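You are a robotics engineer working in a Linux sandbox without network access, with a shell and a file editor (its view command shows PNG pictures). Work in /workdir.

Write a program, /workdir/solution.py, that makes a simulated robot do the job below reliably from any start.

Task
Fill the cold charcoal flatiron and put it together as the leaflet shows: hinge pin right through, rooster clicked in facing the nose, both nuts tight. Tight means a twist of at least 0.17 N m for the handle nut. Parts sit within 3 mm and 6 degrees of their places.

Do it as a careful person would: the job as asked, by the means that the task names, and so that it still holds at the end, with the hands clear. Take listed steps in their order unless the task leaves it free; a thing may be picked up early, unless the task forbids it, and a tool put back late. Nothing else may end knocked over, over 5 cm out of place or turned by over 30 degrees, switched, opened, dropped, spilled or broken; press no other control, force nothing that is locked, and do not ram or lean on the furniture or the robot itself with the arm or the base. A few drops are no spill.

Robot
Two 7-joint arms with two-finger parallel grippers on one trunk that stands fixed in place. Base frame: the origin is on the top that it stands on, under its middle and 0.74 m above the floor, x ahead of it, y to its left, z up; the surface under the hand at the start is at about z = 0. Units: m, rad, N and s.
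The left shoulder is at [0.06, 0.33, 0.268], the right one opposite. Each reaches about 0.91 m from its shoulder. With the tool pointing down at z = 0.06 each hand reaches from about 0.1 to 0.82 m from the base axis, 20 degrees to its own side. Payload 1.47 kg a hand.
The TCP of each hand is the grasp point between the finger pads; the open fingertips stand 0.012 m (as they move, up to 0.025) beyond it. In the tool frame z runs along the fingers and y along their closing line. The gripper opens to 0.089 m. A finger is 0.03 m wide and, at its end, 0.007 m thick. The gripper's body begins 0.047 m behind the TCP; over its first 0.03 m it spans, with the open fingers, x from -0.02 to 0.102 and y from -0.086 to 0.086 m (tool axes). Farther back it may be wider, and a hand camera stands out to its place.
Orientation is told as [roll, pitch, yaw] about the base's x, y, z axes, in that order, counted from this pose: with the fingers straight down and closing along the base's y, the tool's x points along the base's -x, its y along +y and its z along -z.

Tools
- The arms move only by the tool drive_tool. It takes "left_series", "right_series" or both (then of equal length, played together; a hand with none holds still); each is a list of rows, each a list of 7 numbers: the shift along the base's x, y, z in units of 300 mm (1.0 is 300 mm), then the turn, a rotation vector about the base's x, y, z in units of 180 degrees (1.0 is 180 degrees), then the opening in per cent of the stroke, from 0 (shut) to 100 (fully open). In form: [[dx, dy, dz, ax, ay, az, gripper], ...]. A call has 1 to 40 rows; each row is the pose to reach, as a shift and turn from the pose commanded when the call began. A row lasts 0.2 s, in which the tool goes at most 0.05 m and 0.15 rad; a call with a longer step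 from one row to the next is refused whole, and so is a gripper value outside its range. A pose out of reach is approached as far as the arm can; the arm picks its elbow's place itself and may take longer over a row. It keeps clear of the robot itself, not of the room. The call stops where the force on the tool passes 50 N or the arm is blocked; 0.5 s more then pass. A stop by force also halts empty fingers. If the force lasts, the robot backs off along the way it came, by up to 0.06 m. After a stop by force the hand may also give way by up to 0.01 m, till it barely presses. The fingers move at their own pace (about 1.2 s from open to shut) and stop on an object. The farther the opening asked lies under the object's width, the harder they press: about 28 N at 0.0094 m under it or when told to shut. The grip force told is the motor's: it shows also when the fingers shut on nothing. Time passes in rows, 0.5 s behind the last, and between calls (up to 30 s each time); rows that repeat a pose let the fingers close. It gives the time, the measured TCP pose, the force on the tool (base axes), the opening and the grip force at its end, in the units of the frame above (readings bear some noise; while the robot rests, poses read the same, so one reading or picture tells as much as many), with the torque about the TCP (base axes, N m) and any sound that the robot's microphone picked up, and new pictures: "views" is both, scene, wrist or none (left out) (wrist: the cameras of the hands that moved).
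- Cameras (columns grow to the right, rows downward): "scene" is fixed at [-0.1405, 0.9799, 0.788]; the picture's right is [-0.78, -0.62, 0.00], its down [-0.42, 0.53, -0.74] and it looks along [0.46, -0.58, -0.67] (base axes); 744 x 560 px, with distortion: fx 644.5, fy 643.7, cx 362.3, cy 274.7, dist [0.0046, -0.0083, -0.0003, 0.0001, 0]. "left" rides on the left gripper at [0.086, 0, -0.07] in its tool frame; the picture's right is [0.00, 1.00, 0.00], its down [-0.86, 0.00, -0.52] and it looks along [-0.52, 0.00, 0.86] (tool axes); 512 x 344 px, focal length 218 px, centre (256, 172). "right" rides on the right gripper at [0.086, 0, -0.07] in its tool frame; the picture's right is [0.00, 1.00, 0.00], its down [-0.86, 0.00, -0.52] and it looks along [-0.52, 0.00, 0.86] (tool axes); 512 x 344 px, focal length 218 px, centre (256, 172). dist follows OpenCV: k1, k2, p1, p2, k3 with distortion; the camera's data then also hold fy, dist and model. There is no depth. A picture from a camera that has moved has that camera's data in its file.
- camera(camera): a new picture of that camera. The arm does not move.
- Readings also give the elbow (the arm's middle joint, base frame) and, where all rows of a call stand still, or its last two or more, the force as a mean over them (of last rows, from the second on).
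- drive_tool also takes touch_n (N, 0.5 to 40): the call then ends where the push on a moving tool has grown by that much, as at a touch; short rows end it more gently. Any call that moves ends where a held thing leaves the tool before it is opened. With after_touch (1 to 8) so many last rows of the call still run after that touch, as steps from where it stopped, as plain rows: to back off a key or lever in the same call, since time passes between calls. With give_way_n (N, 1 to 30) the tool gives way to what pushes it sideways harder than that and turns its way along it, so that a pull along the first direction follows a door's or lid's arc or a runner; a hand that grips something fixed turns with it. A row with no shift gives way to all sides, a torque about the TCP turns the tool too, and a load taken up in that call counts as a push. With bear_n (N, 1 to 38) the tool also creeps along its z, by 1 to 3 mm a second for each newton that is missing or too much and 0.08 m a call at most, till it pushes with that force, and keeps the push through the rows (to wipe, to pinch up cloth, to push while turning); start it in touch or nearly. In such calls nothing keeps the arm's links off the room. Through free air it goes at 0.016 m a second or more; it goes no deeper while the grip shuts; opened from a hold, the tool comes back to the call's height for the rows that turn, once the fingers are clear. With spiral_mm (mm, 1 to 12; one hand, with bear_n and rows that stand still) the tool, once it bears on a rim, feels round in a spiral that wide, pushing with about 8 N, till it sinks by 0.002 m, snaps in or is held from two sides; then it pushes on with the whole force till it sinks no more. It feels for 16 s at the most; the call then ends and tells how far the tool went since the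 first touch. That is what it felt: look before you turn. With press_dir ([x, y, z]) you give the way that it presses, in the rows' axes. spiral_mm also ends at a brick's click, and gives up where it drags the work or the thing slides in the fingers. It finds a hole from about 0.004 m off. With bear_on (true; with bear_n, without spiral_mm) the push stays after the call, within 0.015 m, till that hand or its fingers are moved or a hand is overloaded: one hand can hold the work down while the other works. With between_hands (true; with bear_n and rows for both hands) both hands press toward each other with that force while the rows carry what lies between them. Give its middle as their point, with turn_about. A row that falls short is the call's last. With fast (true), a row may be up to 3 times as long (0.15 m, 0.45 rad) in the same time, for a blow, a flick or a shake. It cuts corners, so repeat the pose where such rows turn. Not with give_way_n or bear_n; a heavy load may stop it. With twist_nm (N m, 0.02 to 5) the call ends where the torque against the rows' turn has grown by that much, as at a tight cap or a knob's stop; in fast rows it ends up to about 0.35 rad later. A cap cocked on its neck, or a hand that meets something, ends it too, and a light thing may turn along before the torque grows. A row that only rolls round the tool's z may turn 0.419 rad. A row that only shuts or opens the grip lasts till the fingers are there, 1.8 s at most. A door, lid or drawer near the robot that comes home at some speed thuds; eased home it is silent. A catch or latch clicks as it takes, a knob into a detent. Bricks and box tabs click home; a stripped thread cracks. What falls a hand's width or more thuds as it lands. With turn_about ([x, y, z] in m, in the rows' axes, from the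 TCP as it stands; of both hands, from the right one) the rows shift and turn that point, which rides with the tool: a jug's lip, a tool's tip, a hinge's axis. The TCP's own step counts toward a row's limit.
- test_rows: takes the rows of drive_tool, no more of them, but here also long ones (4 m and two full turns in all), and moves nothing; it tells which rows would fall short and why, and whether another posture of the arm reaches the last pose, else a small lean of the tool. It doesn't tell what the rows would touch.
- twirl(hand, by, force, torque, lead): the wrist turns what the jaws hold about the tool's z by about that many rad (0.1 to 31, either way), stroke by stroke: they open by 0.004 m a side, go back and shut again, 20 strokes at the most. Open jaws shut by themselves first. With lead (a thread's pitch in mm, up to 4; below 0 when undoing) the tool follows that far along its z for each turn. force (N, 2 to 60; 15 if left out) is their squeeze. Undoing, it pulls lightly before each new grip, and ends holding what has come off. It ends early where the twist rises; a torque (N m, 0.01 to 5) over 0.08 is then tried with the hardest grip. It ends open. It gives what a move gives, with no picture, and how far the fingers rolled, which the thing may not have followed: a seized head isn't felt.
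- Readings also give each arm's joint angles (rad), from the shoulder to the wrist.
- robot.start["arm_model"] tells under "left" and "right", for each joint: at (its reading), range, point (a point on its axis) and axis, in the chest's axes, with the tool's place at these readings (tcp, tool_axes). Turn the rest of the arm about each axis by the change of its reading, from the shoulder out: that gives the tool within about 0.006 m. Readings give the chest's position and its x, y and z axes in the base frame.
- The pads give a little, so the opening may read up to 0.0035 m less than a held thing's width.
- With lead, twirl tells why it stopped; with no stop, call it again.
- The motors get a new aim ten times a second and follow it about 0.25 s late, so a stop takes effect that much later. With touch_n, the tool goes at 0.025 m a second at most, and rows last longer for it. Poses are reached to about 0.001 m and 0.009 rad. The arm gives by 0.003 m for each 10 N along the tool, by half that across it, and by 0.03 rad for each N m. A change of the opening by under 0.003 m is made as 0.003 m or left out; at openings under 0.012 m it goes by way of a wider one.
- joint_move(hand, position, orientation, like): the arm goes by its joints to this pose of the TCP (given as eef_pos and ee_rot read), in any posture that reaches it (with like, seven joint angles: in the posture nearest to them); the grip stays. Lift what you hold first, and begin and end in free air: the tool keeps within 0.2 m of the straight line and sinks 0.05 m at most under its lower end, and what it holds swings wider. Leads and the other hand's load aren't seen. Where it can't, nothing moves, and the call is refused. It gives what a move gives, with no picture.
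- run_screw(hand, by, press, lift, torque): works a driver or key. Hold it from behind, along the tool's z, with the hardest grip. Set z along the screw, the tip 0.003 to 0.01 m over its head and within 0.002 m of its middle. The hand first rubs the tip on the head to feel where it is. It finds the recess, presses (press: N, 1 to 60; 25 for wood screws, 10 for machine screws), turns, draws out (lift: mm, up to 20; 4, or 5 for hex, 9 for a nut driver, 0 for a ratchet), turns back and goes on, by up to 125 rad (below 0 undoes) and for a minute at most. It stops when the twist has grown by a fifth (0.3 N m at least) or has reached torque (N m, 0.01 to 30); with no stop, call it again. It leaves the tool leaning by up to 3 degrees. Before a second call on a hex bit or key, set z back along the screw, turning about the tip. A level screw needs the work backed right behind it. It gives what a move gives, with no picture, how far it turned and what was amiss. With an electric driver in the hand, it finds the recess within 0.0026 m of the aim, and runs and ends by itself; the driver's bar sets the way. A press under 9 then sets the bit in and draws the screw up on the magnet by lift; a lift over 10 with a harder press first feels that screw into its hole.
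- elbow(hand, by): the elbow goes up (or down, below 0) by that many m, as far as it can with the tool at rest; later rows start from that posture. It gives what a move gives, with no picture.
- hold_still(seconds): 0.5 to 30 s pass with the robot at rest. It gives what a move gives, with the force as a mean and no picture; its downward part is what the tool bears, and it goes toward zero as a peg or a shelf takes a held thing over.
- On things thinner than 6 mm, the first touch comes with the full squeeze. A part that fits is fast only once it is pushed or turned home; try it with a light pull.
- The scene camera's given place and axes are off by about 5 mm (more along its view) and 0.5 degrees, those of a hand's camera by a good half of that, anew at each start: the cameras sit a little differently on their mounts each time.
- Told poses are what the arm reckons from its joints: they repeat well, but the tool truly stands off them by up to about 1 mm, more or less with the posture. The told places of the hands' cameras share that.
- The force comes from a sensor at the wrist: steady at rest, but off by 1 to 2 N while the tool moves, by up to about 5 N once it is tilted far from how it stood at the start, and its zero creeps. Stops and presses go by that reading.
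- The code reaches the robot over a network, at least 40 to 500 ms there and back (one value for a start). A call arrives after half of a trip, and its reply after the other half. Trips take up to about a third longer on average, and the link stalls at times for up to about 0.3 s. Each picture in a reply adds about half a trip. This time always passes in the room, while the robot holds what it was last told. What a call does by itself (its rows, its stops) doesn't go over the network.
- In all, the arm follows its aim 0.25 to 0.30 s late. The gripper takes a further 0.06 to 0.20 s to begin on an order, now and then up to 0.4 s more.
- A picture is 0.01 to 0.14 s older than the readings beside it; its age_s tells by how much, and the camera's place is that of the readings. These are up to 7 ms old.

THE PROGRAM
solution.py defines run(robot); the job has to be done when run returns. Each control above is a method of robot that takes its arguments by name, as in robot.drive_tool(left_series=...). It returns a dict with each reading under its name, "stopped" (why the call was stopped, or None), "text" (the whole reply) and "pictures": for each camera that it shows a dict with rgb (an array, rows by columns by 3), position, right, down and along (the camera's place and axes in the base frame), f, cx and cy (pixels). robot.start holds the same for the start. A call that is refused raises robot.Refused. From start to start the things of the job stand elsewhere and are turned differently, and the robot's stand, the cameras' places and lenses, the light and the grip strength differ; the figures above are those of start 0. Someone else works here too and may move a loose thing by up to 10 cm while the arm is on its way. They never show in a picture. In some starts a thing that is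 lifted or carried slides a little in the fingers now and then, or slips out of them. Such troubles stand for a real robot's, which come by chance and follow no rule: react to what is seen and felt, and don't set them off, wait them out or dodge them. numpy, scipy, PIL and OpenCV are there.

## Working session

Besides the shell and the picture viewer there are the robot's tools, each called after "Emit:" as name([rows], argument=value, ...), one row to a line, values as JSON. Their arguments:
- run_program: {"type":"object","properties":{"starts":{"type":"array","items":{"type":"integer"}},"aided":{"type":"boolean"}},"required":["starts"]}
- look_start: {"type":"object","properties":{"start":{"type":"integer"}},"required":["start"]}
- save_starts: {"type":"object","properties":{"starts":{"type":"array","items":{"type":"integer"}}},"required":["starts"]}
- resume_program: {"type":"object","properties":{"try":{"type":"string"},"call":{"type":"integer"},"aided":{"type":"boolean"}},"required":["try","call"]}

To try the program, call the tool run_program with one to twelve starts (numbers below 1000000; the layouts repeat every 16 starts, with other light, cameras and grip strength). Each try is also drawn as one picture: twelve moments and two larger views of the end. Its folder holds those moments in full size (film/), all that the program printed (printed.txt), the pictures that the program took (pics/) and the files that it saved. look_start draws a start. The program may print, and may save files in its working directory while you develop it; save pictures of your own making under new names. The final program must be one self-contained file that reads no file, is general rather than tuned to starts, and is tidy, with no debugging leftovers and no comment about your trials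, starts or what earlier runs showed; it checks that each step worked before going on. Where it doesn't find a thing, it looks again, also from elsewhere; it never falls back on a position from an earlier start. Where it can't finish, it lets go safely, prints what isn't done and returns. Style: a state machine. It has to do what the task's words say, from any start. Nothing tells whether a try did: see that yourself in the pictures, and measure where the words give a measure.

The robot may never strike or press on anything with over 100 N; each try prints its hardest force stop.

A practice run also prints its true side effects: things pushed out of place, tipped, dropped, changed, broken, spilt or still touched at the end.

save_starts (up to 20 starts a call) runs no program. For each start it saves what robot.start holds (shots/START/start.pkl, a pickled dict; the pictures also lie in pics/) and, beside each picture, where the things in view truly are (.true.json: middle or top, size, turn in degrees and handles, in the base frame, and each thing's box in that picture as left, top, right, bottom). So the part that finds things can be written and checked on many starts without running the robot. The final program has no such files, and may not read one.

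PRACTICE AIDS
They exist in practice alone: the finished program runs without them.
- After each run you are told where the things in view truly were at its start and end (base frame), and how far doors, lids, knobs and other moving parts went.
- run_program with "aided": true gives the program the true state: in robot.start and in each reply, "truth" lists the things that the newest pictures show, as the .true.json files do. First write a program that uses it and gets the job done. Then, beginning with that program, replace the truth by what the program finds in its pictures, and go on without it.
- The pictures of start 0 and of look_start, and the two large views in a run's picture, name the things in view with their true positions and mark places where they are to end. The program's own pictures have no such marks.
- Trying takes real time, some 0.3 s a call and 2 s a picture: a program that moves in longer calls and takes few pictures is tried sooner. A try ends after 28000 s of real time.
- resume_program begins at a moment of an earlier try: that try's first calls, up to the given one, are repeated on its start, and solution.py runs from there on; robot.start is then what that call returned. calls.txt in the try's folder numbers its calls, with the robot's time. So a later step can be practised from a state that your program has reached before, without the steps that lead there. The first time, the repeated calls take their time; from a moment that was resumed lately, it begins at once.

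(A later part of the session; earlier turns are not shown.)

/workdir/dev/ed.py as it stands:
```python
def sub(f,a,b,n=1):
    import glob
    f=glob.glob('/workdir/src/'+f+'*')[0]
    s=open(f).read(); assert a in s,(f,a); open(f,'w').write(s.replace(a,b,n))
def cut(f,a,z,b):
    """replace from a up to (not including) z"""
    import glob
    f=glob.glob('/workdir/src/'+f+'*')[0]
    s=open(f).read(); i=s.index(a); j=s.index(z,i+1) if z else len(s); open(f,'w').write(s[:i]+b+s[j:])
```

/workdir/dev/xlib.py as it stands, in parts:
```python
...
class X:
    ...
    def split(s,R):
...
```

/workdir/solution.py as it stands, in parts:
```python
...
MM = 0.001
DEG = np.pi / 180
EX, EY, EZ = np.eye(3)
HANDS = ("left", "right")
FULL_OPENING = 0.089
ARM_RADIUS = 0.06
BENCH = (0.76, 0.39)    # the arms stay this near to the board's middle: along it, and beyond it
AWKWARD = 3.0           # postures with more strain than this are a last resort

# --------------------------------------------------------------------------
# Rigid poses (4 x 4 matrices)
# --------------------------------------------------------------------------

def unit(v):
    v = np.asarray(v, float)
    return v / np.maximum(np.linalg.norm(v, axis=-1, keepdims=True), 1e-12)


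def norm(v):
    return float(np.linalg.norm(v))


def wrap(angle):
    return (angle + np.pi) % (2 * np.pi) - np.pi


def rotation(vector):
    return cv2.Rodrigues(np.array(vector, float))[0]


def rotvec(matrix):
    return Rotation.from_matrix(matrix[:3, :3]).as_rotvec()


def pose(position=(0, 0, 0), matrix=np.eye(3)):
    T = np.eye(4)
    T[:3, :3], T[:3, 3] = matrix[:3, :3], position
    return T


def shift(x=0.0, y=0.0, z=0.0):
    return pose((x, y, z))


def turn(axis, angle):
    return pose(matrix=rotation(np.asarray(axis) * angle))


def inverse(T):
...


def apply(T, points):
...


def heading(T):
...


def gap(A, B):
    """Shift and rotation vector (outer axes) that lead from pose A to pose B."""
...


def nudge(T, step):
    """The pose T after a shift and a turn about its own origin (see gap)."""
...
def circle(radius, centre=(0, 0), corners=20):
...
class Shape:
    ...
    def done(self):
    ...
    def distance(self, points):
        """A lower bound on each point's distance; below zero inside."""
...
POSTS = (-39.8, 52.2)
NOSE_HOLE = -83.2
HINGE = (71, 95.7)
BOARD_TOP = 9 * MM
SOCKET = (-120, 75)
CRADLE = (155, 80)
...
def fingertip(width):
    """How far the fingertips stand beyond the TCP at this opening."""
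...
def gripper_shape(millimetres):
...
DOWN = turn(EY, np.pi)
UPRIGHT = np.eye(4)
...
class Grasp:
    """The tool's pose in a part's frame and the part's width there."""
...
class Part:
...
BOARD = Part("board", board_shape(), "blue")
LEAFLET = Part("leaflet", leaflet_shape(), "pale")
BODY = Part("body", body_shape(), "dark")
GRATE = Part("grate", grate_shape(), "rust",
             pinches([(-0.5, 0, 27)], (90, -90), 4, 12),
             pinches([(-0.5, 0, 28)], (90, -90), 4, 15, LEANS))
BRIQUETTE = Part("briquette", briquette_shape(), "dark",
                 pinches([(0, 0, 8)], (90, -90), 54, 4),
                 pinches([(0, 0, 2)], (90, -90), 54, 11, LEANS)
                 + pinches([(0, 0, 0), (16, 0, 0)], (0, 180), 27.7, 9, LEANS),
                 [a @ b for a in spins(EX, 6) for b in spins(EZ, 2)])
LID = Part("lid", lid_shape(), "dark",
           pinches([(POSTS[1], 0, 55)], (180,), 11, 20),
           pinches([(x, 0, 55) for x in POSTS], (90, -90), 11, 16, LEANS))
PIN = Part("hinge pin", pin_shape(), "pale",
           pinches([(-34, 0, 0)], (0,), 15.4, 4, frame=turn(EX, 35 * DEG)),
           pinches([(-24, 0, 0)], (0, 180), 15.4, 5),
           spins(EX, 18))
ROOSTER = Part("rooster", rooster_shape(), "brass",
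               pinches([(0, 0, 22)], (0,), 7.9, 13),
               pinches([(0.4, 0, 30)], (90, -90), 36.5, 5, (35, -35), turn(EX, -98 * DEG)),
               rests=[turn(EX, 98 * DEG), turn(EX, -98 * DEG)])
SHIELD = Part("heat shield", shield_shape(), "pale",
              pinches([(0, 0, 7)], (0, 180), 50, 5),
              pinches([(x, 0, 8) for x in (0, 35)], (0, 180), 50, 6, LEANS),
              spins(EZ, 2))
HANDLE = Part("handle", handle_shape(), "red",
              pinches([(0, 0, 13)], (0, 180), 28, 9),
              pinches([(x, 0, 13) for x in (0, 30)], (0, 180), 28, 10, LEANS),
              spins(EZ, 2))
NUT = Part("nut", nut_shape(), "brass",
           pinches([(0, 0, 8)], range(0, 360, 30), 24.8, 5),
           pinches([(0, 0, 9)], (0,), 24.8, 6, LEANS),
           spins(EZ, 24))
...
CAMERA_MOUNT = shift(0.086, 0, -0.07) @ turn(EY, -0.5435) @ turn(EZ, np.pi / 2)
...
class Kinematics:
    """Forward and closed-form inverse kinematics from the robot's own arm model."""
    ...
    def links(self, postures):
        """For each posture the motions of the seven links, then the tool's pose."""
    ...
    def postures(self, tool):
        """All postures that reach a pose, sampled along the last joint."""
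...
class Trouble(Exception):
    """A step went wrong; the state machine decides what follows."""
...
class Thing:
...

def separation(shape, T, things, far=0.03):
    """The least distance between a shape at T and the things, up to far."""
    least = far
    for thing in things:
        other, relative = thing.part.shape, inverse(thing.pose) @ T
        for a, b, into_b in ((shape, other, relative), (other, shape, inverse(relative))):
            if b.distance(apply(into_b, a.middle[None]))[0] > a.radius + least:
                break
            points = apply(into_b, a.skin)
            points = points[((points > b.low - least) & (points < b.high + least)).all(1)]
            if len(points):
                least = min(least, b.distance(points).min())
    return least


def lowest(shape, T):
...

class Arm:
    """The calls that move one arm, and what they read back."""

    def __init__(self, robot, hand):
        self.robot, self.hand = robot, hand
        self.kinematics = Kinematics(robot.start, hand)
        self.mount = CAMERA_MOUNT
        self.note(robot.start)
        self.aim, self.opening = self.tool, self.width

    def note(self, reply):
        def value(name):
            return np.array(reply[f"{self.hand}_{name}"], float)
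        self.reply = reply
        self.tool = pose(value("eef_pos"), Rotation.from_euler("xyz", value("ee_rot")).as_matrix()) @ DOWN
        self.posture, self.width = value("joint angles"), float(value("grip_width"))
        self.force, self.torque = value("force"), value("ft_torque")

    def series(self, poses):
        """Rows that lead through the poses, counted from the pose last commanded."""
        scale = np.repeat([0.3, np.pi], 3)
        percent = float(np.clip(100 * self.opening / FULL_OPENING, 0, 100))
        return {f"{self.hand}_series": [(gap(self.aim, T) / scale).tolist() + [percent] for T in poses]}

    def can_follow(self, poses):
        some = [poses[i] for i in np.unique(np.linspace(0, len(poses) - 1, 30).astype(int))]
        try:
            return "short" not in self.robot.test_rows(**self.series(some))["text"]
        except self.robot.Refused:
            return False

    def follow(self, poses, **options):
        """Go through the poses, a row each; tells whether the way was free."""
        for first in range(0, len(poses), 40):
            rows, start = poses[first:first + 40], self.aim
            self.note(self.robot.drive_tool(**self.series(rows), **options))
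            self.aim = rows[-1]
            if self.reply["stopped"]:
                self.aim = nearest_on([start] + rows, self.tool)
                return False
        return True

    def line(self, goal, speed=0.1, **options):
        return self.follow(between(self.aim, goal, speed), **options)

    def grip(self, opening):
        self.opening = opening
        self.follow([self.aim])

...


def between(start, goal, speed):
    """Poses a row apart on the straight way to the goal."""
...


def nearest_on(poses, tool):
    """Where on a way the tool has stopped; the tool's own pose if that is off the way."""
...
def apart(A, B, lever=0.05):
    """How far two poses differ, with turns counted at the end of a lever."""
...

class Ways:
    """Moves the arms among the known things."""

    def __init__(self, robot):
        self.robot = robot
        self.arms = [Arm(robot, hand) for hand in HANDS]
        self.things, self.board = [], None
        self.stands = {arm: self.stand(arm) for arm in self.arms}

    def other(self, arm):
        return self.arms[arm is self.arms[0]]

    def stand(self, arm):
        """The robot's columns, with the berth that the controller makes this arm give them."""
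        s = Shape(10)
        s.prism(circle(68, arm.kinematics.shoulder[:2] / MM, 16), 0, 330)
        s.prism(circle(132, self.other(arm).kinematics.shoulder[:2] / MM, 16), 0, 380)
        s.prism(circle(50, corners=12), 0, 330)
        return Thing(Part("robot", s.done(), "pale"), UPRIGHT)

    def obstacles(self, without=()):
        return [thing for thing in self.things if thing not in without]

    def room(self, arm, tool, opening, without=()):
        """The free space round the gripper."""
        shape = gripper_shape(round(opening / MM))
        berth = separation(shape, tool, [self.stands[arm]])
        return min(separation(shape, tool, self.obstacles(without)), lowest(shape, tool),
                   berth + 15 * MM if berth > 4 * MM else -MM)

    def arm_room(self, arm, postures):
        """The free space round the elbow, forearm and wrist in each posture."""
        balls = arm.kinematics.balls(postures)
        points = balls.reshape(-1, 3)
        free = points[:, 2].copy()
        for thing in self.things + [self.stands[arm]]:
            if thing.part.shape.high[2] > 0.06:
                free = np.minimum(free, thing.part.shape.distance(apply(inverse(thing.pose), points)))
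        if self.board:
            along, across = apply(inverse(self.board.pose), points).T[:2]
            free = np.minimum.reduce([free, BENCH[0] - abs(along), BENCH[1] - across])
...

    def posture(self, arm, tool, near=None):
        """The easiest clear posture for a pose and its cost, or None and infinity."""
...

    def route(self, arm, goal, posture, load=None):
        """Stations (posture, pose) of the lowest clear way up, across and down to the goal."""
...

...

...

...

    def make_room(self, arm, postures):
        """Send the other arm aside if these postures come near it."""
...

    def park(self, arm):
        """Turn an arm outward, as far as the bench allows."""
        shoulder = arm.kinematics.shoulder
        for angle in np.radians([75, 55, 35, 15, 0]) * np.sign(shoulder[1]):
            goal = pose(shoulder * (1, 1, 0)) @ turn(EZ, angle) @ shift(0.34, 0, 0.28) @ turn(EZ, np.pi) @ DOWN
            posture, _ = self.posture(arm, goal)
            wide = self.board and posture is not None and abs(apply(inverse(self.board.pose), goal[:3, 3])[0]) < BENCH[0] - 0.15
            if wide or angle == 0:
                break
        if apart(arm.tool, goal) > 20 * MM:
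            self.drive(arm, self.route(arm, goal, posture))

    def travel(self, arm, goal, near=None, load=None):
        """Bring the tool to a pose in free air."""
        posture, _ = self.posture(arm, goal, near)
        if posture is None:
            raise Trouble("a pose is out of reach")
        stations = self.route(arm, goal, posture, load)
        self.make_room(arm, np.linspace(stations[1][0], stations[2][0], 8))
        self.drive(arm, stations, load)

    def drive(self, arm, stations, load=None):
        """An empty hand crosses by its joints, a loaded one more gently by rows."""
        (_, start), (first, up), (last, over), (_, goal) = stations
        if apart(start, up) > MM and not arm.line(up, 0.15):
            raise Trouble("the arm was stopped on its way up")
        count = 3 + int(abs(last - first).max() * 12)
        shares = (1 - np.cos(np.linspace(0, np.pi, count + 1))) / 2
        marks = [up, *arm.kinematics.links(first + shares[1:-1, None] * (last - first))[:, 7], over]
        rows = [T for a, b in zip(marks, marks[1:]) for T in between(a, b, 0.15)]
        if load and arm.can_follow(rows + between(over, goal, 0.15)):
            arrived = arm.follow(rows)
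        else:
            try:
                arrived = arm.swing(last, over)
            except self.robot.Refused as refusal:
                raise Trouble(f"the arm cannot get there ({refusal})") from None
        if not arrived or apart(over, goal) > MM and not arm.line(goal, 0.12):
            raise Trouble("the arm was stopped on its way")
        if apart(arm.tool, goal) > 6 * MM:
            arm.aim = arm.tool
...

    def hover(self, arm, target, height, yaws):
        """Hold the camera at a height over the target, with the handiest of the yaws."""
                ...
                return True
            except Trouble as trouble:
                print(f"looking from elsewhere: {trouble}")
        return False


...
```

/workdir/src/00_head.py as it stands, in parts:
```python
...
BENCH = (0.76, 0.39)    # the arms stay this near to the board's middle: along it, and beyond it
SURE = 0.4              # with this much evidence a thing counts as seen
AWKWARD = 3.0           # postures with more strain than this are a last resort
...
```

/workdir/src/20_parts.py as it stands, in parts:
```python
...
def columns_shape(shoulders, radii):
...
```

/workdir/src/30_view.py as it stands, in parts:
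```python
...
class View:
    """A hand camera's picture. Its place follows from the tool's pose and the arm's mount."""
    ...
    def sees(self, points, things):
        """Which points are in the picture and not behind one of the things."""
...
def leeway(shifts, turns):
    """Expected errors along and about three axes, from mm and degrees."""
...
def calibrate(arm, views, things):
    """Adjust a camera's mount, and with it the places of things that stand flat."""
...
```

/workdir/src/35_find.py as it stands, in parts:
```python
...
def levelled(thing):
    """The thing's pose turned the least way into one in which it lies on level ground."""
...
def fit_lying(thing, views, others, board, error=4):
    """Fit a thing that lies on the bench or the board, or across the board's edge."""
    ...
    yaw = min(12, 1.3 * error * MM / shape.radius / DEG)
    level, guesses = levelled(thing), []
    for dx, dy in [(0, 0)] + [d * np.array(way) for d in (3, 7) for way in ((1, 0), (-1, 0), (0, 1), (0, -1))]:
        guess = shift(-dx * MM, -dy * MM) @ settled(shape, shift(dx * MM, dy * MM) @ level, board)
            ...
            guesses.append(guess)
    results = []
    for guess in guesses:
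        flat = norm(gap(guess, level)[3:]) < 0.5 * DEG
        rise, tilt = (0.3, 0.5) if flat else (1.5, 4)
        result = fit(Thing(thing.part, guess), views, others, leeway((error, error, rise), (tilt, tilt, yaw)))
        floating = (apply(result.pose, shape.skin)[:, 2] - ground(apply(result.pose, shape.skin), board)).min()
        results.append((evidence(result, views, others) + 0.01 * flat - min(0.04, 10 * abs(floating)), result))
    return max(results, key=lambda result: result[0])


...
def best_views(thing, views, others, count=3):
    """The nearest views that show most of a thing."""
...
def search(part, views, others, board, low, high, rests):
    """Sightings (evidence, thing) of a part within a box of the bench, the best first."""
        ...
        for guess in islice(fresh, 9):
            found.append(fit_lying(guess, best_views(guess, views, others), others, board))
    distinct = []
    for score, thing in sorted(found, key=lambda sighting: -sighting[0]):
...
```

```bash
cd /workdir && python - <<'E'
exec(open('dev/ed.py').read())
cut('25','''# --------------------------------------------------------------------------
# The leaflet's steps''',None,'''# --------------------------------------------------------------------------
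# The leaflet's steps (mm; x runs from the iron's nose to its heel)
# --------------------------------------------------------------------------

def place(x, y, z, yaw=0):
    return pose(np.array([x, y, z]) * MM) @ turn(EZ, yaw * DEG)


@dataclass(eq=False)
class Step:
    name: str
    part: Part
    guide: Part             # what the part is lined up with
    seat: np.ndarray        # where it ends, in the guide's frame
    gates: list             # where, counted from the seat, it is lined up on its way in
    short: float = 0        # how far before the seat the way in ends
    play: float = 0.75      # how far it may be off and still go in
    force: float = 2.0      # the push that tells it has met something (N)
    way: tuple = (0, 0, -1)


STEPS = [
    Step("grate", GRATE, BODY, place(5.7, 0, 12), [(0, 0, 57)], play=1.5),
    Step("front briquette", BRIQUETTE, BODY, place(-11.8, 0, 34, 90), [(0, 0, 46)], short=18, play=1.2),
    Step("middle briquette", BRIQUETTE, BODY, place(22.2, 0, 34, 90), [(0, 0, 46)], short=18, play=1.2),
    Step("rear briquette", BRIQUETTE, BODY, place(56.2, 0, 34, 90), [(0, 0, 46)], short=18, play=1.2),
    Step("lid", LID, BODY, place(0, 0, 57), [(-3, 0, 26), (0, 0, 10)], play=1.0),
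    Step("hinge pin", PIN, BODY, place(HINGE[1], -4, HINGE[0], 90), [(0, -52, 0)],
         play=1.2, force=4, way=(0, 1, 0)),
    Step("rooster", ROOSTER, LID, place(NOSE_HOLE, 0, 11), [(0, 0, 26)], short=2, play=1.2, force=3),
    Step("heat shield", SHIELD, LID, place(6.2, 0, 23), [(0, 0, 86), (0, 0, 51)]),
    Step("handle", HANDLE, LID, place(6.2, 0, 69), [(0, 0, 40)]),
    Step("front nut", NUT, LID, place(POSTS[0], 0, 91), [(0, 0, 24)], short=6),
    Step("rear nut", NUT, LID, place(POSTS[1], 0, 91), [(0, 0, 24)], short=6)]
STAND_UP = [Step("rooster in the block", ROOSTER, BOARD, place(*SOCKET, 33, yaw), [(0, 0, 27)],
                 short=6, play=1.5, force=3) for yaw in range(0, 360, 30)]
''')
sub('35','''    level, guesses = levelled(thing), []
''','''    level, guesses = levelled(thing), []
''')
sub('35','''    results = []
    for guess in guesses:
        flat = norm(gap(guess, level)[3:]) < 0.5 * DEG
        rise, tilt = (0.3, 0.5) if flat else (1.5, 4)''','''    if all(apart(thing.pose, T, 0.02) > 3 * MM for T in guesses):
        guesses.append(thing.pose)
    results = []
    for guess in guesses:
        even = guess is not thing.pose and norm(gap(guess, level)[3:]) < 0.5 * DEG
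        rise, tilt = (0.3, 0.5) if even else (1.5, 4)''')
sub('35','0.01 * flat','0.01 * even')
sub('35','''            found.append(fit_lying(guess, best_views(guess, views, others), others, board))
''','''            near = best_views(guess, views, others)
            score, thing = fit_lying(guess, near, others, board)
            shown = max(view.sees(apply(thing.pose, part.shape.inner), others).mean() for view in near)
            found.append((score * min(1, 1.1 * shown), thing))
''')
sub('45','''def separation(''','''class World:
    """All that has been seen: the board, the iron as far as it is built, and the rest."""

    def __init__(self):
        self.things, self.iron, self.board = [], [], None
        self.unseen = 0.27      # below this height there may be things not yet known

    def others(self, *without):
        return [thing for thing in self.things if thing not in without]

    def loose(self, part):
        return [thing for thing in self.others(*self.iron) if thing.part is part]

    def guide(self, step):
        return next(thing for thing in self.things if thing.part is step.guide)

    def seat(self, step, offset=(0, 0, 0)):
        return self.guide(step).pose @ place(*offset) @ step.seat


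def separation(''')
cut('50','class Arm:','def between(','''class Arm:
    """The calls that move one arm, and what they read back."""

    def __init__(self, robot, hand):
        self.robot, self.hand = robot, hand
        self.kinematics = Kinematics(robot.start, hand)
        self.mount = CAMERA_MOUNT
        self.load = self.hold = None    # the thing in the fingers, and its pose in the tool's frame
        self.haven = None               # the last pose in free air before close work
        self.note(robot.start)
        self.aim, self.opening = self.tool, self.width

    def note(self, reply):
        def value(name):
            return np.array(reply[f"{self.hand}_{name}"], float)
        self.reply = reply
        self.tool = pose(value("eef_pos"), Rotation.from_euler("xyz", value("ee_rot")).as_matrix()) @ DOWN
        self.posture, self.width = value("joint angles"), float(value("grip_width"))
        self.force = value("force")
        if self.load:
            self.load.pose = self.tool @ self.hold

    def mind_load(self):
        if self.load and self.reply["stopped"]:
            self.note(self.robot.hold_still(seconds=0.6))
        if self.load and self.width < 1.2 * MM:
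            name, self.load = self.load.part.name, None
            raise Trouble(f"the {name} has left the fingers")

    def look(self):
        self.note(self.robot.hold_still(seconds=0.5))
        self.mind_load()
        return View(self.robot.camera(camera=self.hand)["pictures"][self.hand], self)

    def series(self, poses):
        """Rows that lead through the poses, counted from the pose last commanded."""
        scale = np.repeat([0.3, np.pi], 3)
        percent = float(np.clip(100 * self.opening / FULL_OPENING, 0, 100))
        return {f"{self.hand}_series": [(gap(self.aim, T) / scale).tolist() + [percent] for T in poses]}

    def can_follow(self, poses):
        some = [poses[i] for i in np.unique(np.linspace(0, len(poses) - 1, 30).astype(int))]
        try:
            return "short" not in self.robot.test_rows(**self.series(some))["text"]
        except self.robot.Refused:
            return False

    def follow(self, poses, **options):
        """Go through the poses, a row each; tells whether the way was free."""
        for first in range(0, len(poses), 40):
            rows = poses[first:first + 40]
            self.note(self.robot.drive_tool(**self.series(rows), **options))
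            stopped = self.reply["stopped"]
            self.aim = nearest_on([self.aim] + rows, self.tool) if stopped else rows[-1]
            self.mind_load()
            if stopped:
                return False
        return True

    def line(self, goal, speed=0.1, **options):
        return self.follow(between(self.aim, goal, speed), **options)

    def slide(self, vector, speed, **options):
        return self.line(pose(vector) @ self.aim, speed, **options)

    def steer(self, goal, speed, **options):
        """Like line, allowing for how far the tool stands off its aim."""
        return self.line(nudge(self.aim, gap(self.tool, goal)), speed, **options)

    def grip(self, opening):
        self.opening = opening
        self.follow([self.aim])

    def swing(self, posture, goal):
        """Go by the joints to a pose, in the given posture."""
        angles = Rotation.from_matrix((goal @ DOWN)[:3, :3]).as_euler("xyz")
        self.note(self.robot.joint_move(hand=self.hand, position=goal[:3, 3].tolist(),
                                        orientation=angles.tolist(), like=posture.tolist()))
        stopped = self.reply["stopped"]
        self.aim = self.tool if stopped else goal
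        self.mind_load()
        return not stopped

    def twirl(self, by, torque):
        """Turn a nut along its thread; tells whether the twist rose to the torque."""
        self.note(self.robot.twirl(hand=self.hand, by=by, force=20, torque=torque,
                                   lead=float(np.sign(by)) * THREAD_PITCH))
        self.aim, self.opening = self.tool, self.width
        return "torque asked" in str(self.reply["stopped"])


''')
sub('00',"SURE = 0.4 ","THREAD_PITCH = 1.0      # mm\nNUT_TORQUE = 0.25       # N m, safely over the 0.17 that is asked\nSURE = 0.4 ")
cut('55','class Ways:','    def posture(','''class Ways:
    """Moves the arms among the known things."""

    def __init__(self, robot, world):
        self.robot, self.world = robot, world
        self.arms = [Arm(robot, hand) for hand in HANDS]
        world.things.append(self.columns(46, 46))
        self.berths = dict(zip(self.arms, (self.columns(68, 132), self.columns(132, 68))))

    def columns(self, *radii):
        """The robot's own columns; the controller keeps each hand farther from the other arm's."""
        shoulders = [arm.kinematics.shoulder for arm in self.arms]
        return Thing(Part("robot", columns_shape(shoulders, radii), "pale"), UPRIGHT)

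    def other(self, arm):
        return self.arms[arm is self.arms[0]]

    def handiest(self, point):
        return sorted(self.arms, key=lambda arm: abs(norm((point - arm.kinematics.shoulder)[:2]) - 0.3))

    def room(self, arm, tool, opening, without=None):
        """The free space round the gripper."""
        shape = gripper_shape(round(opening / MM))
        berth = separation(shape, tool, [self.berths[arm]])
        return min(separation(shape, tool, self.world.others(without)), lowest(shape, tool) - self.world.unseen,
                   berth + 15 * MM if berth > 4 * MM else -MM)

    def arm_room(self, arm, postures):
        """The free space round the elbow, forearm and wrist in each posture."""
        balls = arm.kinematics.balls(postures)
        points = balls.reshape(-1, 3)
        free = points[:, 2].copy()
        for thing in self.world.things + [self.berths[arm]]:
            if thing.part.shape.high[2] > 0.06:
                free = np.minimum(free, thing.part.shape.distance(apply(inverse(thing.pose), points)))
        if self.world.board:
            along, across = apply(inverse(self.world.board.pose), points).T[:2]
            free = np.minimum.reduce([free, BENCH[0] - abs(along), BENCH[1] - across])
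        return free.reshape(balls.shape[:2]).min(1) - ARM_RADIUS

''')
cut('55','    def route(','    def make_room(','''    def clearance(self, arm, postures):
        """The least free space round the arm, its gripper and its load in these postures."""
        least = self.arm_room(arm, postures).min() + 10 * MM
        for tool in arm.kinematics.links(postures)[:, 7]:
            least = min(least, self.room(arm, tool, arm.width, arm.load))
            if arm.load:
                shape, T = arm.load.part.shape, tool @ arm.hold
                least = min(least, separation(shape, T, self.world.others(arm.load)), lowest(shape, T))
        return least

    def route(self, arm, goal, posture):
        """Stations (posture, pose) of the lowest clear way: up, out, across, back and down."""
        ends = [(arm.posture, arm.aim), (posture, goal)]
        needed = min(18 * MM, self.clearance(arm, np.array([arm.posture, posture])) - 2 * MM)

        def station(end, height, out):
            T = shift(out, 0, max(0, height - end[1][2, 3])) @ end[1]
            return end if apart(T, end[1]) < 10 * MM else (self.posture(arm, T, end[0])[0], T)

        def clear(a, b):
            return a is b or a is not None and b is not None and needed <= self.clearance(
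                arm, np.linspace(a, b, 4 + int(abs(b - a).max() * 10)))

        detours = product((0, 0.1, 0.14, 0.18, 0.22, 0.26, 0.31, 0.37), (0, 0.07, -0.07, 0.14))
        for height, out in sorted(detours, key=lambda detour: detour[0] + 4 * abs(detour[1])):
            stations = [station(ends[0], height, 0), station(ends[0], height, out),
                        station(ends[1], height, out), station(ends[1], height, 0)]
            if all(q is not None for q, _ in stations) and all(
                    clear(a[0], b[0]) for a, b in zip(stations, stations[1:])):
                return stations + ends[1:]
        raise Trouble("no clear way for the arm")

''')
cut('55','    def park(','    def hover(','''    def park(self, arm):
        """Turn an arm outward, as far as the bench allows."""
        shoulder, board = arm.kinematics.shoulder, self.world.board
        for angle in np.radians([75, 55, 35, 15, 0]) * np.sign(shoulder[1]):
            goal = pose(shoulder * (1, 1, 0)) @ turn(EZ, angle) @ shift(0.34, 0, 0.31) @ turn(EZ, np.pi) @ DOWN
            posture, _ = self.posture(arm, goal)
            if board and posture is not None and abs((inverse(board.pose) @ goal)[0, 3]) < BENCH[0] - 0.15:
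                break
        if apart(arm.tool, goal) > 20 * MM:
            self.drive(arm, self.route(arm, goal, posture))

    def travel(self, arm, goal, then=None):
        """Bring the tool to a pose in free air, in a posture that suits the pose it takes then."""
        posture, _ = self.posture(arm, goal, None if then is None else self.posture(arm, then)[0])
        if posture is None:
            raise Trouble("a pose is out of reach")
        stations = self.route(arm, goal, posture)
        self.make_room(arm, np.r_[np.linspace(stations[1][0], stations[2][0], 8), [posture]])
        self.drive(arm, stations)

    def drive(self, arm, stations):
        """An empty hand crosses by its joints, a loaded one more gently by rows."""
        (_, up), (first, out), (last, back), (_, over), (_, goal) = stations
        arm.haven = None
        self.straight(arm, up, out)
        shares = (1 - np.cos(np.linspace(0, np.pi, 4 + int(abs(last - first).max() * 12)))) / 2
        marks = [out, *arm.kinematics.links(first + shares[1:-1, None] * (last - first))[:, 7], back]
        rows = [T for a, b in zip(marks, marks[1:]) for T in between(a, b, 0.15)]
        try:
            gentle = arm.load and arm.can_follow(rows + [over, goal])
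            if not (arm.follow(rows) if gentle else arm.swing(last, back)):
                raise Trouble("the arm was stopped on its way")
        except self.robot.Refused as refusal:
            raise Trouble(f"the arm cannot get there ({refusal})") from None
        self.straight(arm, over, goal)
        arm.haven = goal

    def straight(self, arm, *poses):
        for T in poses:
            if apart(arm.aim, T) > MM and not arm.line(T, 0.12) or apart(arm.tool, T) > 7 * MM:
                arm.aim = arm.tool
                raise Trouble("the arm fell short")

''')
sub('55','''            except Trouble as trouble:
                print(f"looking from elsewhere: {trouble}")
''','''            except Trouble:
                continue
''')
E
cat > src/60_lookout.py <<'E'


# --------------------------------------------------------------------------
# Looking about
# --------------------------------------------------------------------------

CLOSE = 0.16    # the camera's height over a thing that it looks at closely
YAWS = np.arange(12) * np.pi / 6


class Lookout:
    """Looks with the hand cameras and keeps the world up to date."""

    def __init__(self, world, ways):
        self.world, self.ways = world, ways

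    def views_of(self, target, height, count=2, yaws=YAWS):
        """Pictures of a place from different sides."""
        views = []
        for arm in self.ways.handiest(target):
            while len(views) < count and any(self.ways.hover(arm, target, height + extra, yaws)
                                             for extra in (0, 0.04, 0.09, 0.14)):
                if arm.opening < FULL_OPENING - 3 * MM:
                    arm.grip(FULL_OPENING)
                views.append(arm.look())
                yaws = heading(arm.tool @ DOWN) + np.radians([60, 90, 120, -60, -90, -120])
            if views:
                break
        return views

    def close_views(self, target):
        views = self.views_of(target, CLOSE)
        if not views:
            raise Trouble("no camera gets near enough")
        return views

    def sweep(self, height, yaws):
        """Pictures of the whole board and the bench round it."""
        views = []
        for along, across in product((-0.36, -0.12, 0.12, 0.36), (-0.15, 0.12)):
            target = apply(self.world.board.pose, (along, across, 0))
            views += self.views_of(target, height, 1, yaws) or self.views_of(target, height, 1)
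        return views

    def sightings(self, part, views, rests, round_about=None):
        """What may be the part, near a place or on the whole bench, the likeliest first."""
        board = self.world.board
        corners = apply(board.pose, [(x, y, 0) for x in (-0.52, 0.5) for y in (-0.3, 0.36)])[:, :2]
        if round_about is not None:
            corners = round_about[:2] + np.array([[-0.14], [0.14]])
        found = search(part, views, self.world.things, board, corners.min(0), corners.max(0), rests)
        return [thing for score, thing in found if score > 0.6 * SURE]

    def find_workplace(self):
        """Find the board, the iron's body on it and the leaflet behind it, from high up."""
        world = self.world
        views = [arm.look() for arm in self.ways.arms]
        for x in (0.36, 0.46, 0.26):
            for y in (0.45, 0.15, -0.15):
                views += self.views_of(np.array([x, y, 0]), 0.39, 1)
            for score, board in search(BOARD, views, world.things, None, (0.1, -0.5), (0.7, 0.6), [UPRIGHT])[:1]:
                board.pose = flat(board.pose, 0) @ turn(EZ, np.pi * (board.pose[0, 1] < 0))
                middle = board.pose[:2, 3]
                bodies = search(BODY, views, world.things, board, middle - 0.25, middle + 0.25, [UPRIGHT])
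                if bodies and min(score, bodies[0][0]) > 0.85 * SURE:
                    body = Thing(BODY, flat(bodies[0][1].pose, BOARD_TOP))
                    leaflet = Thing(LEAFLET, board.pose @ shift(y=0.275))
                    leaflet = fit(leaflet, views, world.things, leeway((35, 15, 0.1), (0.1, 0.1, 4)), leaflet.pose)
                    world.board, world.iron, world.unseen = board, [body], 0.12
                    world.things += [board, body, leaflet]
                    return views
        raise Trouble("the board with the iron is not to be seen")

    def survey(self):
        """Find the workplace, calibrate both cameras on it and note where the parts lie."""
        world = self.world
        views = [] if world.board else self.find_workplace()
        views += self.sweep(0.33, YAWS[::6])
        body = world.iron[0]
        for arm in self.ways.handiest(body.middle)[::-1]:
            for i, yaw in enumerate(YAWS[::2]):
                if self.ways.hover(arm, body.middle + 0.04 * EX, (0.22, 0.175)[i % 2], (yaw, yaw + 0.3)):
                    views.append(arm.look())
            calibrate(arm, [view for view in views if view.arm is arm], [world.board, body])
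        world.things.append(Thing(PIN, world.board.pose @ place(*CRADLE, 26, 90)))
        for part in (LID, GRATE, HANDLE, SHIELD, NUT, ROOSTER, BRIQUETTE):
            world.things += self.sightings(part, views, part.rests[:1])[:sum(s.part is part for s in STEPS)]
        world.unseen = 0

    def in_place(self, thing, view):
        """Whether the picture shows the thing where it is thought to be."""
        others = self.world.others(thing)
        near = fit(thing, [view], others, leeway((1.2, 1.2, 0.2), (0.2, 0.2, 1)))
        far = fit(thing, [view], others, leeway((10, 10, 0.2), (0.2, 0.2, 2)))
        score = evidence(near, [view], others)
        if score < 0.7 * SURE or apart(far.pose, near.pose) > 4 * MM and evidence(far, [view], others) > score:
            return False
        thing.pose = near.pose
        return True

    def inspect(self, thing):
        """Look closely at where a thing is thought to lie, and forget it if it is not there."""
        views = self.close_views(thing.middle)
        score, seen = fit_lying(thing, views, self.world.others(thing), self.world.board)
        thing.pose = seen.pose
        if score > 0.85 * SURE and self.in_place(thing, views[-1]):
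            thing.pose = seen.pose
            return True
        self.world.things.remove(thing)
        return False

    def candidates(self, part):
        """Where a loose part was last seen, then near there, then anywhere on the bench."""
        for thing in self.world.loose(part):
            yield thing
            yield from self.sightings(part, self.views_of(thing.middle * (1, 1, 0), 0.27), part.rests, thing.middle)[:2]
        for height, yaws in ((0.3, YAWS[3::6]), (0.24, YAWS[::6])):
            yield from self.sightings(part, self.sweep(height, yaws), part.rests)[:3]

    def locate(self, part):
        for thing in self.candidates(part):
            self.world.things = self.world.others(thing) + [thing]
            if self.inspect(thing):
                return thing
        raise Trouble(f"no loose {part.name} is to be seen")

    def see_load(self, arm, view):
        """Measure how the load sits in the fingers; it may have slid or swung between the pads."""
        load, others = arm.load, self.world.others(arm.load)
        spin = 3 if load.part is LID else 0.4
        pads = arm.tool @ shift(z=0.015)
        firm = fit(load, [view], others, leeway((1.2, 0.5, 0.1), (0.4, 0.8, spin)), pads)
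        slid = fit(load, [view], others, leeway((4, 0.5, 4), (0.6, 6, spin)), pads)
        scores = [evidence(firm, [view], others), evidence(slid, [view], others) - 0.06]
        if max(scores) < 0.6 * SURE:
            raise Trouble(f"the {load.part.name} does not sit in the fingers as it should")
        load.pose = (firm, slid)[np.argmax(scores)].pose
        arm.hold = inverse(arm.tool) @ load.pose

    def see_guide(self, guide, views):
        """Measure where the iron or the board stands; what is built into the iron goes with it."""
        seen = fit(guide, views, self.world.others(guide), leeway((2, 2, 0.01), (0.01, 0.01, 0.7)))
        change = seen.pose @ inverse(guide.pose)
        for thing in self.world.iron if guide in self.world.iron else [guide]:
            thing.pose = change @ thing.pose

    def see_fitted(self, thing, step):
        """Look at a part that has been put in; tells whether it sits in its place."""
        views, others = self.close_views(thing.middle), self.world.others(thing)
        self.see_guide(self.world.guide(step), views)
        seated = Thing(thing.part, self.world.seat(step))
        near = fit(seated, views, others, leeway((1, 1, 0.2), (0.2, 0.2, 1.5)))
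        far = fit(seated, views, others, leeway(5, 8))
        scores = [evidence(near, views, others), evidence(far, views, others) - 0.04]
        thing.pose = (near, far)[np.argmax(scores)].pose
        turned = min(norm(gap(thing.pose @ same, seated.pose)[3:]) for same in thing.part.symmetries)
        return max(scores) > 0.7 * SURE and norm(thing.middle - seated.middle) < 3 * MM and turned < 6 * DEG
E
cat > src/65_plan.py <<'E'


# --------------------------------------------------------------------------
# Choosing the hand and the grasp
# --------------------------------------------------------------------------

@dataclass(eq=False)
class Stance:
    """A hand at a grasp of a part that lies at a pose."""
    cost: float
    arm: Arm = None
    grasp: Grasp = None
    pose: np.ndarray = None
    opening: float = 0


@dataclass(eq=False)
class Plan:
    """Take a part and put it in by a step, or, without a step, lay it out."""
    start: Stance
    end: Stance
    step: Step = None

    @property
    def cost(self):
        return self.start.cost + self.end.cost


def cheapest(options):
    return min(options, key=lambda option: option.cost)


class Planner:
    """Plans for one loose thing, keeping off the tool poses that have failed with it."""

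    def __init__(self, world, ways, thing, failed=()):
        self.world, self.ways, self.thing, self.failed = world, ways, thing, failed
        self.ratings = {}

    def rate(self, arm, tool, width):
        """The cost of a tool pose round a part of this width, and the best opening there."""
        def room(T, slack):
            return self.ways.room(arm, T, width + slack, self.thing)

        lean = np.arccos(np.clip(-tool[2, 2], -1, 1))
        strain = self.ways.posture(arm, tool)[1] if lean < 66 * DEG and room(tool, 3 * MM) > 0.5 * MM else np.inf
        if strain == np.inf:
            return np.inf, 0
        margin, slack = max((min(room(shift(z=4 * MM) @ tool, slack), slack / 2, 6 * MM), slack)
                            for slack in np.array([3, 6, 10, 15, 22]) * MM if room(tool, slack) > 0.5 * MM)
        margin = min(margin, *(room(tool @ shift(z=-back), slack) for back in (0.025, 0.05)))
        if margin < 0.5 * MM or self.ways.posture(arm, tool @ shift(z=-0.05))[0] is None:
            return np.inf, 0
        stretch = max(0, norm((tool[:3, 3] - arm.kinematics.shoulder)[:2]) - 0.4)
        repeats = sum(apart(tool, T) < 12 * MM for T in self.failed)
        return strain + lean + 6 * (1 - margin / (6 * MM)) ** 2 + 3 * stretch + 1.5 * repeats, width + slack

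    def stance(self, arm, grasp, T):
        tool = T @ grasp.tool
        key = (arm, grasp.width, *np.round(tool, 4).ravel())
        if key not in self.ratings:
            self.ratings[key] = self.rate(arm, tool, grasp.width)
        cost, opening = self.ratings[key]
        return Stance(cost, arm, grasp, T, opening)

    def start(self, arm, grasp, T):
        return cheapest(self.stance(arm, grasp, T @ same) for same in self.thing.part.symmetries)

    def direct(self, T, step):
        """The cheapest plan from the pose T into the iron; a lying rooster is first stood up."""
        part = self.thing.part
        lying = part is ROOSTER and T[2, 2] < 0.8
        plans = [Plan(Stance(np.inf), Stance(np.inf))]
        for arm, grasp in product(self.ways.arms, part.spare_holds if lying else part.holds):
            start = self.start(arm, grasp, T)
            if start.cost < cheapest(plans).cost and not (part is NUT and T[2, 2] < np.cos(8 * DEG)):
                plans += [Plan(start, self.stance(arm, grasp, self.world.seat(s, np.multiply(s.way, -s.short))), s)
                          for s in (STAND_UP if lying else [step])]
        return cheapest(plans)

    def free_spots(self, T):
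        """Poses in which the part, with the same side up as at T, lies free on the board."""
        shape, board = self.thing.part.shape, self.world.board
        level = pose(matrix=levelled(Thing(self.thing.part, T))) @ pose(-shape.middle)
        level = shift(z=BOARD_TOP - lowest(shape, level)) @ level
        others, spots = self.world.others(self.thing, board), []
        for along, across, yaw in product(range(-320, 321, 40), range(-80, 81, 40), range(0, 360, 45)):
            local = place(along, across, 0, yaw) @ level
            outline = apply(local, shape.skin)[:, :2]
            if (abs(outline) < BOARD.shape.high[:2] - 10 * MM).all():
                fittings = cKDTree(np.array([SOCKET, CRADLE]) * MM).query(outline)[0].min() - 0.03
                free = min(fittings, separation(shape, board.pose @ local, others, 0.06))
                if free > 8 * MM:
                    spots.append((0.05 * apart(board.pose @ local, T) - free, board.pose @ local))
        return [spot for _, spot in sorted(spots, key=lambda spot: spot[0])]

    def lay_out(self, start, step):
        """A plan that lays the part where the next grasp is easy, if there is such a place."""
        plans = [(np.inf, None)]
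        ends = (self.stance(start.arm, start.grasp, spot) for spot in self.free_spots(start.pose)[:150])
        for end in islice((end for end in ends if end.cost < 2 * AWKWARD), 12):
            onward = self.direct(end.pose, step).start.cost
            plans.append((end.cost + min(onward, 10), Plan(start, end)))
            if end.cost + onward < AWKWARD:
                break
        return min(plans, key=lambda plan: plan[0])[1]

    def plan(self, step):
        part, T = self.thing.part, self.thing.pose
        direct = self.direct(T, step)
        if direct.start.cost > AWKWARD:
            starts = [self.start(arm, grasp, T) for arm, grasp in product(self.ways.arms, part.spare_holds)]
            for start in sorted(starts, key=lambda start: start.cost)[:4]:
                plan = start.cost + 1 < direct.start.cost and self.lay_out(start, step)
                if plan:
                    return plan
        if direct.cost == np.inf:
            raise Trouble(f"the {part.name} cannot be grasped where it lies")
        return direct
E
cat > src/70_job.py <<'E'


# --------------------------------------------------------------------------
# The job as a state machine
# --------------------------------------------------------------------------

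TRIES = 7       # for each step
CREEP = 0.007   # m a second, where a part may meet its seat
FEELING = np.r_[[(0, 0)], circle(1, corners=6), circle(2, corners=12), circle(3, corners=16)]


def standoff(part, grasp):
    """How far the tool has to draw back for its fingertips to be clear of the part."""
    depth = fingertip(grasp.width) - apply(inverse(grasp.tool), part.shape.corners)[:, 2].min()
    return float(np.clip(depth + 15 * MM, 0.035, 0.085))


class Job:
    """Each state does one thing and returns the next state; any Trouble leads to recover.

    survey -> find -> pick -> insert [-> click | tighten] -> release -> check -> find ... -> finish
                           -> lay_down -> release -> find
    """

    def __init__(self, robot):
        self.robot, self.world = robot, World()
        self.ways = Ways(robot, self.world)
        self.lookout = Lookout(self.world, self.ways)
        self.steps = list(STEPS)
        self.thing = self.plan = None
        self.tries, self.failed = 0, []

    def run(self):
        state = self.survey
        while state:
            try:
                state = state()
            except (Trouble, self.robot.Refused) as trouble:
                print(f"{state.__name__}: {trouble}")
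                self.tries += 1
                state = self.recover if self.steps and self.tries < TRIES else self.finish

    def survey(self):
        self.lookout.survey()
        return self.find

    def find(self):
        self.thing = self.lookout.locate(self.steps[0].part)
        self.plan = Planner(self.world, self.ways, self.thing, self.failed).plan(self.steps[0])
        self.thing.pose = self.plan.start.pose
        return self.pick

    def pick(self):
        thing, start = self.thing, self.plan.start
        arm, grasp = start.arm, start.grasp
        tool = thing.pose @ grasp.tool
        self.failed.append(tool)
        arm.grip(start.opening)
        self.ways.travel(arm, tool @ shift(z=-standoff(thing.part, grasp)), tool)
        if not self.lookout.in_place(thing, arm.look()):
            raise Trouble(f"the {thing.part.name} is not where it was")
        tool = thing.pose @ grasp.tool
        if not arm.steer(tool, 0.018, touch_n=3.5):
            if apart(arm.tool, tool) > 3 * MM:
                raise Trouble(f"the fingers met something on their way to the {thing.part.name}")
            arm.slide(1.5 * MM * EZ, 0.02)
        arm.grip(0)
        if abs(arm.width - grasp.width) > 2.8 * MM:
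            arm.grip(start.opening)
            raise Trouble(f"the fingers did not close on the {thing.part.name}")
        off_centre = (inverse(arm.tool) @ tool)[:3, 3] * (1, 0, 1)
        arm.load, arm.hold = thing, pose(off_centre) @ inverse(grasp.tool)
        arm.slide(0.03 * EZ, 0.04)
        self.lookout.see_load(arm, arm.look())
        return self.insert if self.plan.step else self.lay_down

    def lay_down(self):
        arm, spot = self.plan.end.arm, self.plan.end.pose
        tool = spot @ inverse(arm.hold)
        self.ways.travel(arm, shift(z=0.03) @ tool, tool)
        arm.line(shift(z=-6 * MM) @ tool, 0.01, touch_n=3)
        return self.release

    def insert(self):
        arm, step = self.plan.end.arm, self.plan.step
        self.ways.travel(arm, self.world.seat(step, step.gates[0]) @ inverse(arm.hold),
                         self.world.seat(step) @ inverse(arm.hold))
        ends = [-np.dot(gate, step.way) for gate in step.gates[1:]] + [step.short]
        for gate, end in zip(step.gates, ends):
            self.line_up(arm, step, gate)
            self.feel_in(arm, step, gate, end * MM)
        return self.release if step in STAND_UP else {ROOSTER: self.click, NUT: self.tighten}.get(step.part, self.release)

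    def line_up(self, arm, step, gate):
        """Hold the load at a gate, going by pictures that show both it and its guide."""
        for _ in range(4):
            view = arm.look()
            self.lookout.see_load(arm, view)
            self.lookout.see_guide(self.world.guide(step), [view])
            tool = self.world.seat(step, gate) @ inverse(arm.hold)
            if apart(arm.tool, tool) < 1.2 * MM:
                return
            arm.steer(tool, 0.02)

    def feel_in(self, arm, step, gate, end):
        """Move the load on from a gate; where it catches, draw back and try a little aside."""
        seat, lined_up = self.world.seat(step), self.world.seat(step, gate)
        axes = self.world.guide(step).pose[:3, :3]
        way = axes @ step.way
        sideways = np.array([np.cross(way, axes[:, 0]), axes[:, 0]])

        def left(T):
            return (seat[:3, 3] - T[:3, 3]) @ way

        for aside in FEELING * step.play * MM:
            on = way * (left(lined_up) - left(arm.load.pose))
            arm.steer(pose(on + aside @ sideways) @ lined_up @ inverse(arm.hold), 0.01)
            arm.slide(way * (left(arm.load.pose) - end + 1.5 * MM), CREEP, touch_n=step.force)
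            if left(arm.load.pose) < end + 2.5 * MM:
                return
            arm.slide(-2.5 * MM * way, 0.02)
        raise Trouble(f"the {step.part.name} does not go in")

    def click(self):
        """Press the rooster home, and try it with a light pull."""
        arm = self.plan.end.arm
        top = arm.aim
        for _ in range(12):
            arm.slide(-2 * MM * EZ, 0.005)
            if "snap" in arm.reply["text"] or arm.force[2] > 40:
                break
        arm.slide(EZ * min(arm.force[2] * 0.3 * MM, (top - arm.aim)[2, 3]), 0.02)
        if arm.slide(5 * MM * EZ, 0.004, touch_n=max(0, arm.force[2]) + 2.5):
            raise Trouble("the rooster has not clicked in")
        arm.slide(-MM * EZ, 0.01)
        return self.release

    def tighten(self):
        """Run the nut down its stud till it is tight on the handle."""
        arm = self.plan.end.arm
        arm.load, top = None, arm.tool[2, 3]
        if not any(arm.twirl(20, NUT_TORQUE) for _ in range(5)):
            raise Trouble("the nut does not get tight")
        return self.release

    def release(self):
        end = self.plan.end
        end.arm.load = None
        end.arm.grip(end.opening)
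        end.arm.line(end.arm.aim @ shift(z=-standoff(self.thing.part, end.grasp)), 0.05)
        end.arm.haven = None
        if self.plan.step:
            self.thing.pose = self.world.seat(self.plan.step)
        return self.check if self.plan.step is self.steps[0] else self.find

    def check(self):
        if not self.lookout.see_fitted(self.thing, self.steps[0]):
            raise Trouble(f"the {self.steps[0].name} is not seen in its place")
        self.world.iron.append(self.thing)
        self.steps, self.tries, self.failed = self.steps[1:], 0, []
        return self.find if self.steps else self.finish

    def recover(self):
        """Back out into free air, lay down what is held, and begin the step anew."""
        for arm in self.ways.arms:
            if arm.haven is not None:
                arm.line(pose(arm.haven[:3, 3], arm.aim), 0.03)
                arm.haven = None
            if arm.load:
                held = Stance(0, arm, Grasp(inverse(arm.hold), arm.width), arm.load.pose)
                self.plan = Planner(self.world, self.ways, arm.load).lay_out(held, self.steps[0])
                if not self.plan:
                    raise Trouble(f"there is no place to lay the {arm.load.part.name} down")
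                return self.lay_down
        return self.survey if self.world.unseen else self.find

    def finish(self):
        """Set down what is still held, take the hands away and tell what is not done."""
        for arm in self.ways.arms:
            try:
                if arm.load:
                    arm.slide(-EZ * arm.tool[2, 3], 0.015, touch_n=3)
                    arm.load = None
                    arm.grip(arm.width + 6 * MM)
                    arm.line(arm.aim @ shift(z=-0.06), 0.05)
                self.ways.park(arm)
            except (Trouble, self.robot.Refused) as trouble:
                print(f"the {arm.hand} arm is not parked: {trouble}")
        print("not done: " + ", ".join(step.name for step in self.steps) if self.steps else "the iron is put together")


def run(robot):
    Job(robot).run()
E
cat > dev/hook.py <<'E'


# ---------------- dev hook ----------------
import pickle as _pk, time as _tm, traceback as _tb
np.set_printoptions(precision=1,suppress=True,linewidth=200)
cv2.setNumThreads(1)
_S=dict(n=0,calls=0,truth=[],t=0,job=None); _LOG=[]
_NAMES={'grate':'fire grate','briquette':'charcoal briquette','lid':'flatiron lid','hinge pin':'hinge pin','heat shield':'heat shield','handle':'wooden handle','rooster':'rooster latch','nut':'handle nut','body':'flatiron body','board':'charcoal flatiron work board'}
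def log(*a):
    with open('log.txt','a') as f: f.write(f"{_S['calls']} {_S['t']:.0f}s "+' '.join(str(x) for x in a)+'\n')
def _tr(th):
    c=[t for t in _S['truth'] if t['name']==_NAMES.get(th.part.name)]
    if not c: return ''
    t=min(c,key=lambda t:norm(t['centre']-th.middle)); return f"TRUE d={(th.middle-t['centre'])*1000} yaw {heading(th.pose)/DEG:.0f}/{t['yaw']:.0f} tilt {np.degrees(np.arccos(min(1,th.pose[2,2]))):.0f}/{t['tilt']}"
def _g(A,B,F=None):
    g=gap(A,B); R=np.eye(3) if F is None else F[:3,:3]; return f"{g[:3]@R*1000}{g[3:]@R/DEG}"
class _Rob:
    def __init__(s,r): s.r=r; s.start=r.start; s.Refused=r.Refused
    def __getattr__(s,k):
        def f(**kw):
            try: r=getattr(s.r,k)(**kw)
            except s.r.Refused as e: log('REFUSED',k,e); raise
            finally: _S['calls']+=1
            _S['t']=r.get('time',_S['t'])
            if k=='camera': _S['truth']=r.get('truth',[])
            ex=[l for l in r['text'].split('\n') if l.startswith(('heard','stopped','fingers rolled'))]
            if ex and k!='test_rows':
                h=kw.get('hand') or ('left' if 'left_series' in kw else 'right')
                log('   ',k,'; '.join(ex).replace("the force on the tool changed by as much as was asked; the commanded pose now lies on the row's line, as far along as the tool got",'touch')[:150],'F',r.get(h+'_force'),'z',r.get(h+'_eef_pos',[0]*3)[2],'w',r.get(h+'_grip_width'))
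            if k=='test_rows' and 'short' in r['text']: log('    rows short',r['text'][-160:].replace('\n',' '))
            return r
        return f
def _wrap(C,name,after=None,before=None):
    o=getattr(C,name)
    def f(s,*a,**k):
        b=before and before(s,*a,**k)
        try: r=o(s,*a,**k)
        except Trouble as e:
            if not hasattr(e,'logged'): e.logged=1; log('TROUBLE',name,e,_ev())
            raise
        after and after(s,b,r,*a,**k); return r
    f.__name__=name; setattr(C,name,f)
def _snap(s,b,v):
    _S['n']+=1; w=_S['job'].world
    _pk.dump(dict(pic=dict(rgb=cv2.imencode('.png',v.rgb)[1],f=v.focal,cx=v.centre[0]+.5,cy=v.centre[1]+.5),tool=s.tool,width=s.width,hand=s.hand,mount=s.mount,truth=_S['truth'],q=s.posture,things=[(t.part.name,t.pose,t in w.iron,t is s.load) for t in w.things]),open(f"w_{_S['n']:03d}.pkl",'wb'))
_wrap(Arm,'look',_snap)
_EV=[]; _oe=evidence
def evidence(*a): e=_oe(*a); _EV.append(round(float(e),2)); return e
def _ev(n=2): return _EV[-n:]
_wrap(Lookout,'see_load',lambda s,b,r,arm,v:log(f"  v{_S['n']} load",_ev(),_g(b,arm.hold),'w',arm.width,_tr(arm.load)),lambda s,arm,v:arm.hold)
_wrap(Lookout,'see_guide',lambda s,b,r,g,v:log(f"  v{_S['n']} guide",round(_oe(g,v,s.world.others(g)),2),_g(b,g.pose,b),_tr(g)),lambda s,g,v:g.pose)
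_wrap(Lookout,'in_place',lambda s,b,r,t,v:log(f"  v{_S['n']} in_place",r,_EV[b[1]:],_g(b[0],t.pose),_tr(t)),lambda s,t,v:(t.pose,len(_EV)))
_wrap(Lookout,'inspect',lambda s,b,r,t:log(f"  v{_S['n']} inspect",t.part.name,r,max(_EV[b:]),t.middle*1000,_tr(t)),lambda s,t:len(_EV))
_wrap(Lookout,'see_fitted',lambda s,b,r,t,st:log(f"  v{_S['n']} FITTED",st.name,r,_ev(),_g(s.world.seat(st),t.pose,s.world.iron[0].pose),_tr(t)))
_wrap(Lookout,'survey',lambda s,b,r:log('  survey',[(t.part.name[:5],*(t.middle[:2]*1000).round().astype(int).tolist()) for t in s.world.things[1:]],[_g(CAMERA_MOUNT,a.mount) for a in s.ways.arms]))
_wrap(Planner,'plan',lambda s,b,p,st:log('  plan',p.start.arm.hand,p.step and p.step.name,f"{p.start.cost:.1f}+{p.end.cost:.1f} open {p.start.opening*1000:.0f},{p.end.opening*1000:.0f} lean {np.degrees(np.arccos(min(1,-(p.start.pose@p.start.grasp.tool)[2,2]))):.0f} cpu {_tm.process_time()-b:.0f}",'' if p.step else p.end.pose[:3,3]*1000),lambda s,st:_tm.process_time())
_wrap(Ways,'travel')
_wrap(Job,'feel_in',lambda s,b,r,arm,st,gate,end:log('  IN',st.name,gate,'calls',_S['calls']-b,_g(s.world.seat(st),arm.load.pose,s.world.iron[0].pose),'F',arm.force),lambda s,*a:_S['calls'])
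for _n in 'survey find pick lay_down insert click tighten release check recover finish'.split():
    _wrap(Job,_n,None,lambda s,_n=_n:log(_n.upper(),s.steps[0].name if s.steps else '',f'cpu {_tm.process_time():.0f}'))
def run(robot):
    j=_S['job']=Job(_Rob(robot)); j.steps=j.steps[:NSTEPS]
    try: j.run()
    except Exception: log(_tb.format_exc()); print(_tb.format_exc()[-600:])
E
cat > dev/mk.sh <<'E'
#!/bin/bash
# mk.sh [nsteps]: dev build with logging hook
cd /workdir; cat src/*.py dev/hook.py > solution.py; echo "NSTEPS=${1:-11}" >> solution.py; python -c "import solution" && echo built
E
chmod +x dev/mk.sh; dev/mk.sh 9; df -h /workdir | tail -1
```

```text
built
/dev/vda        252G  2.1G   80G   3% /
```

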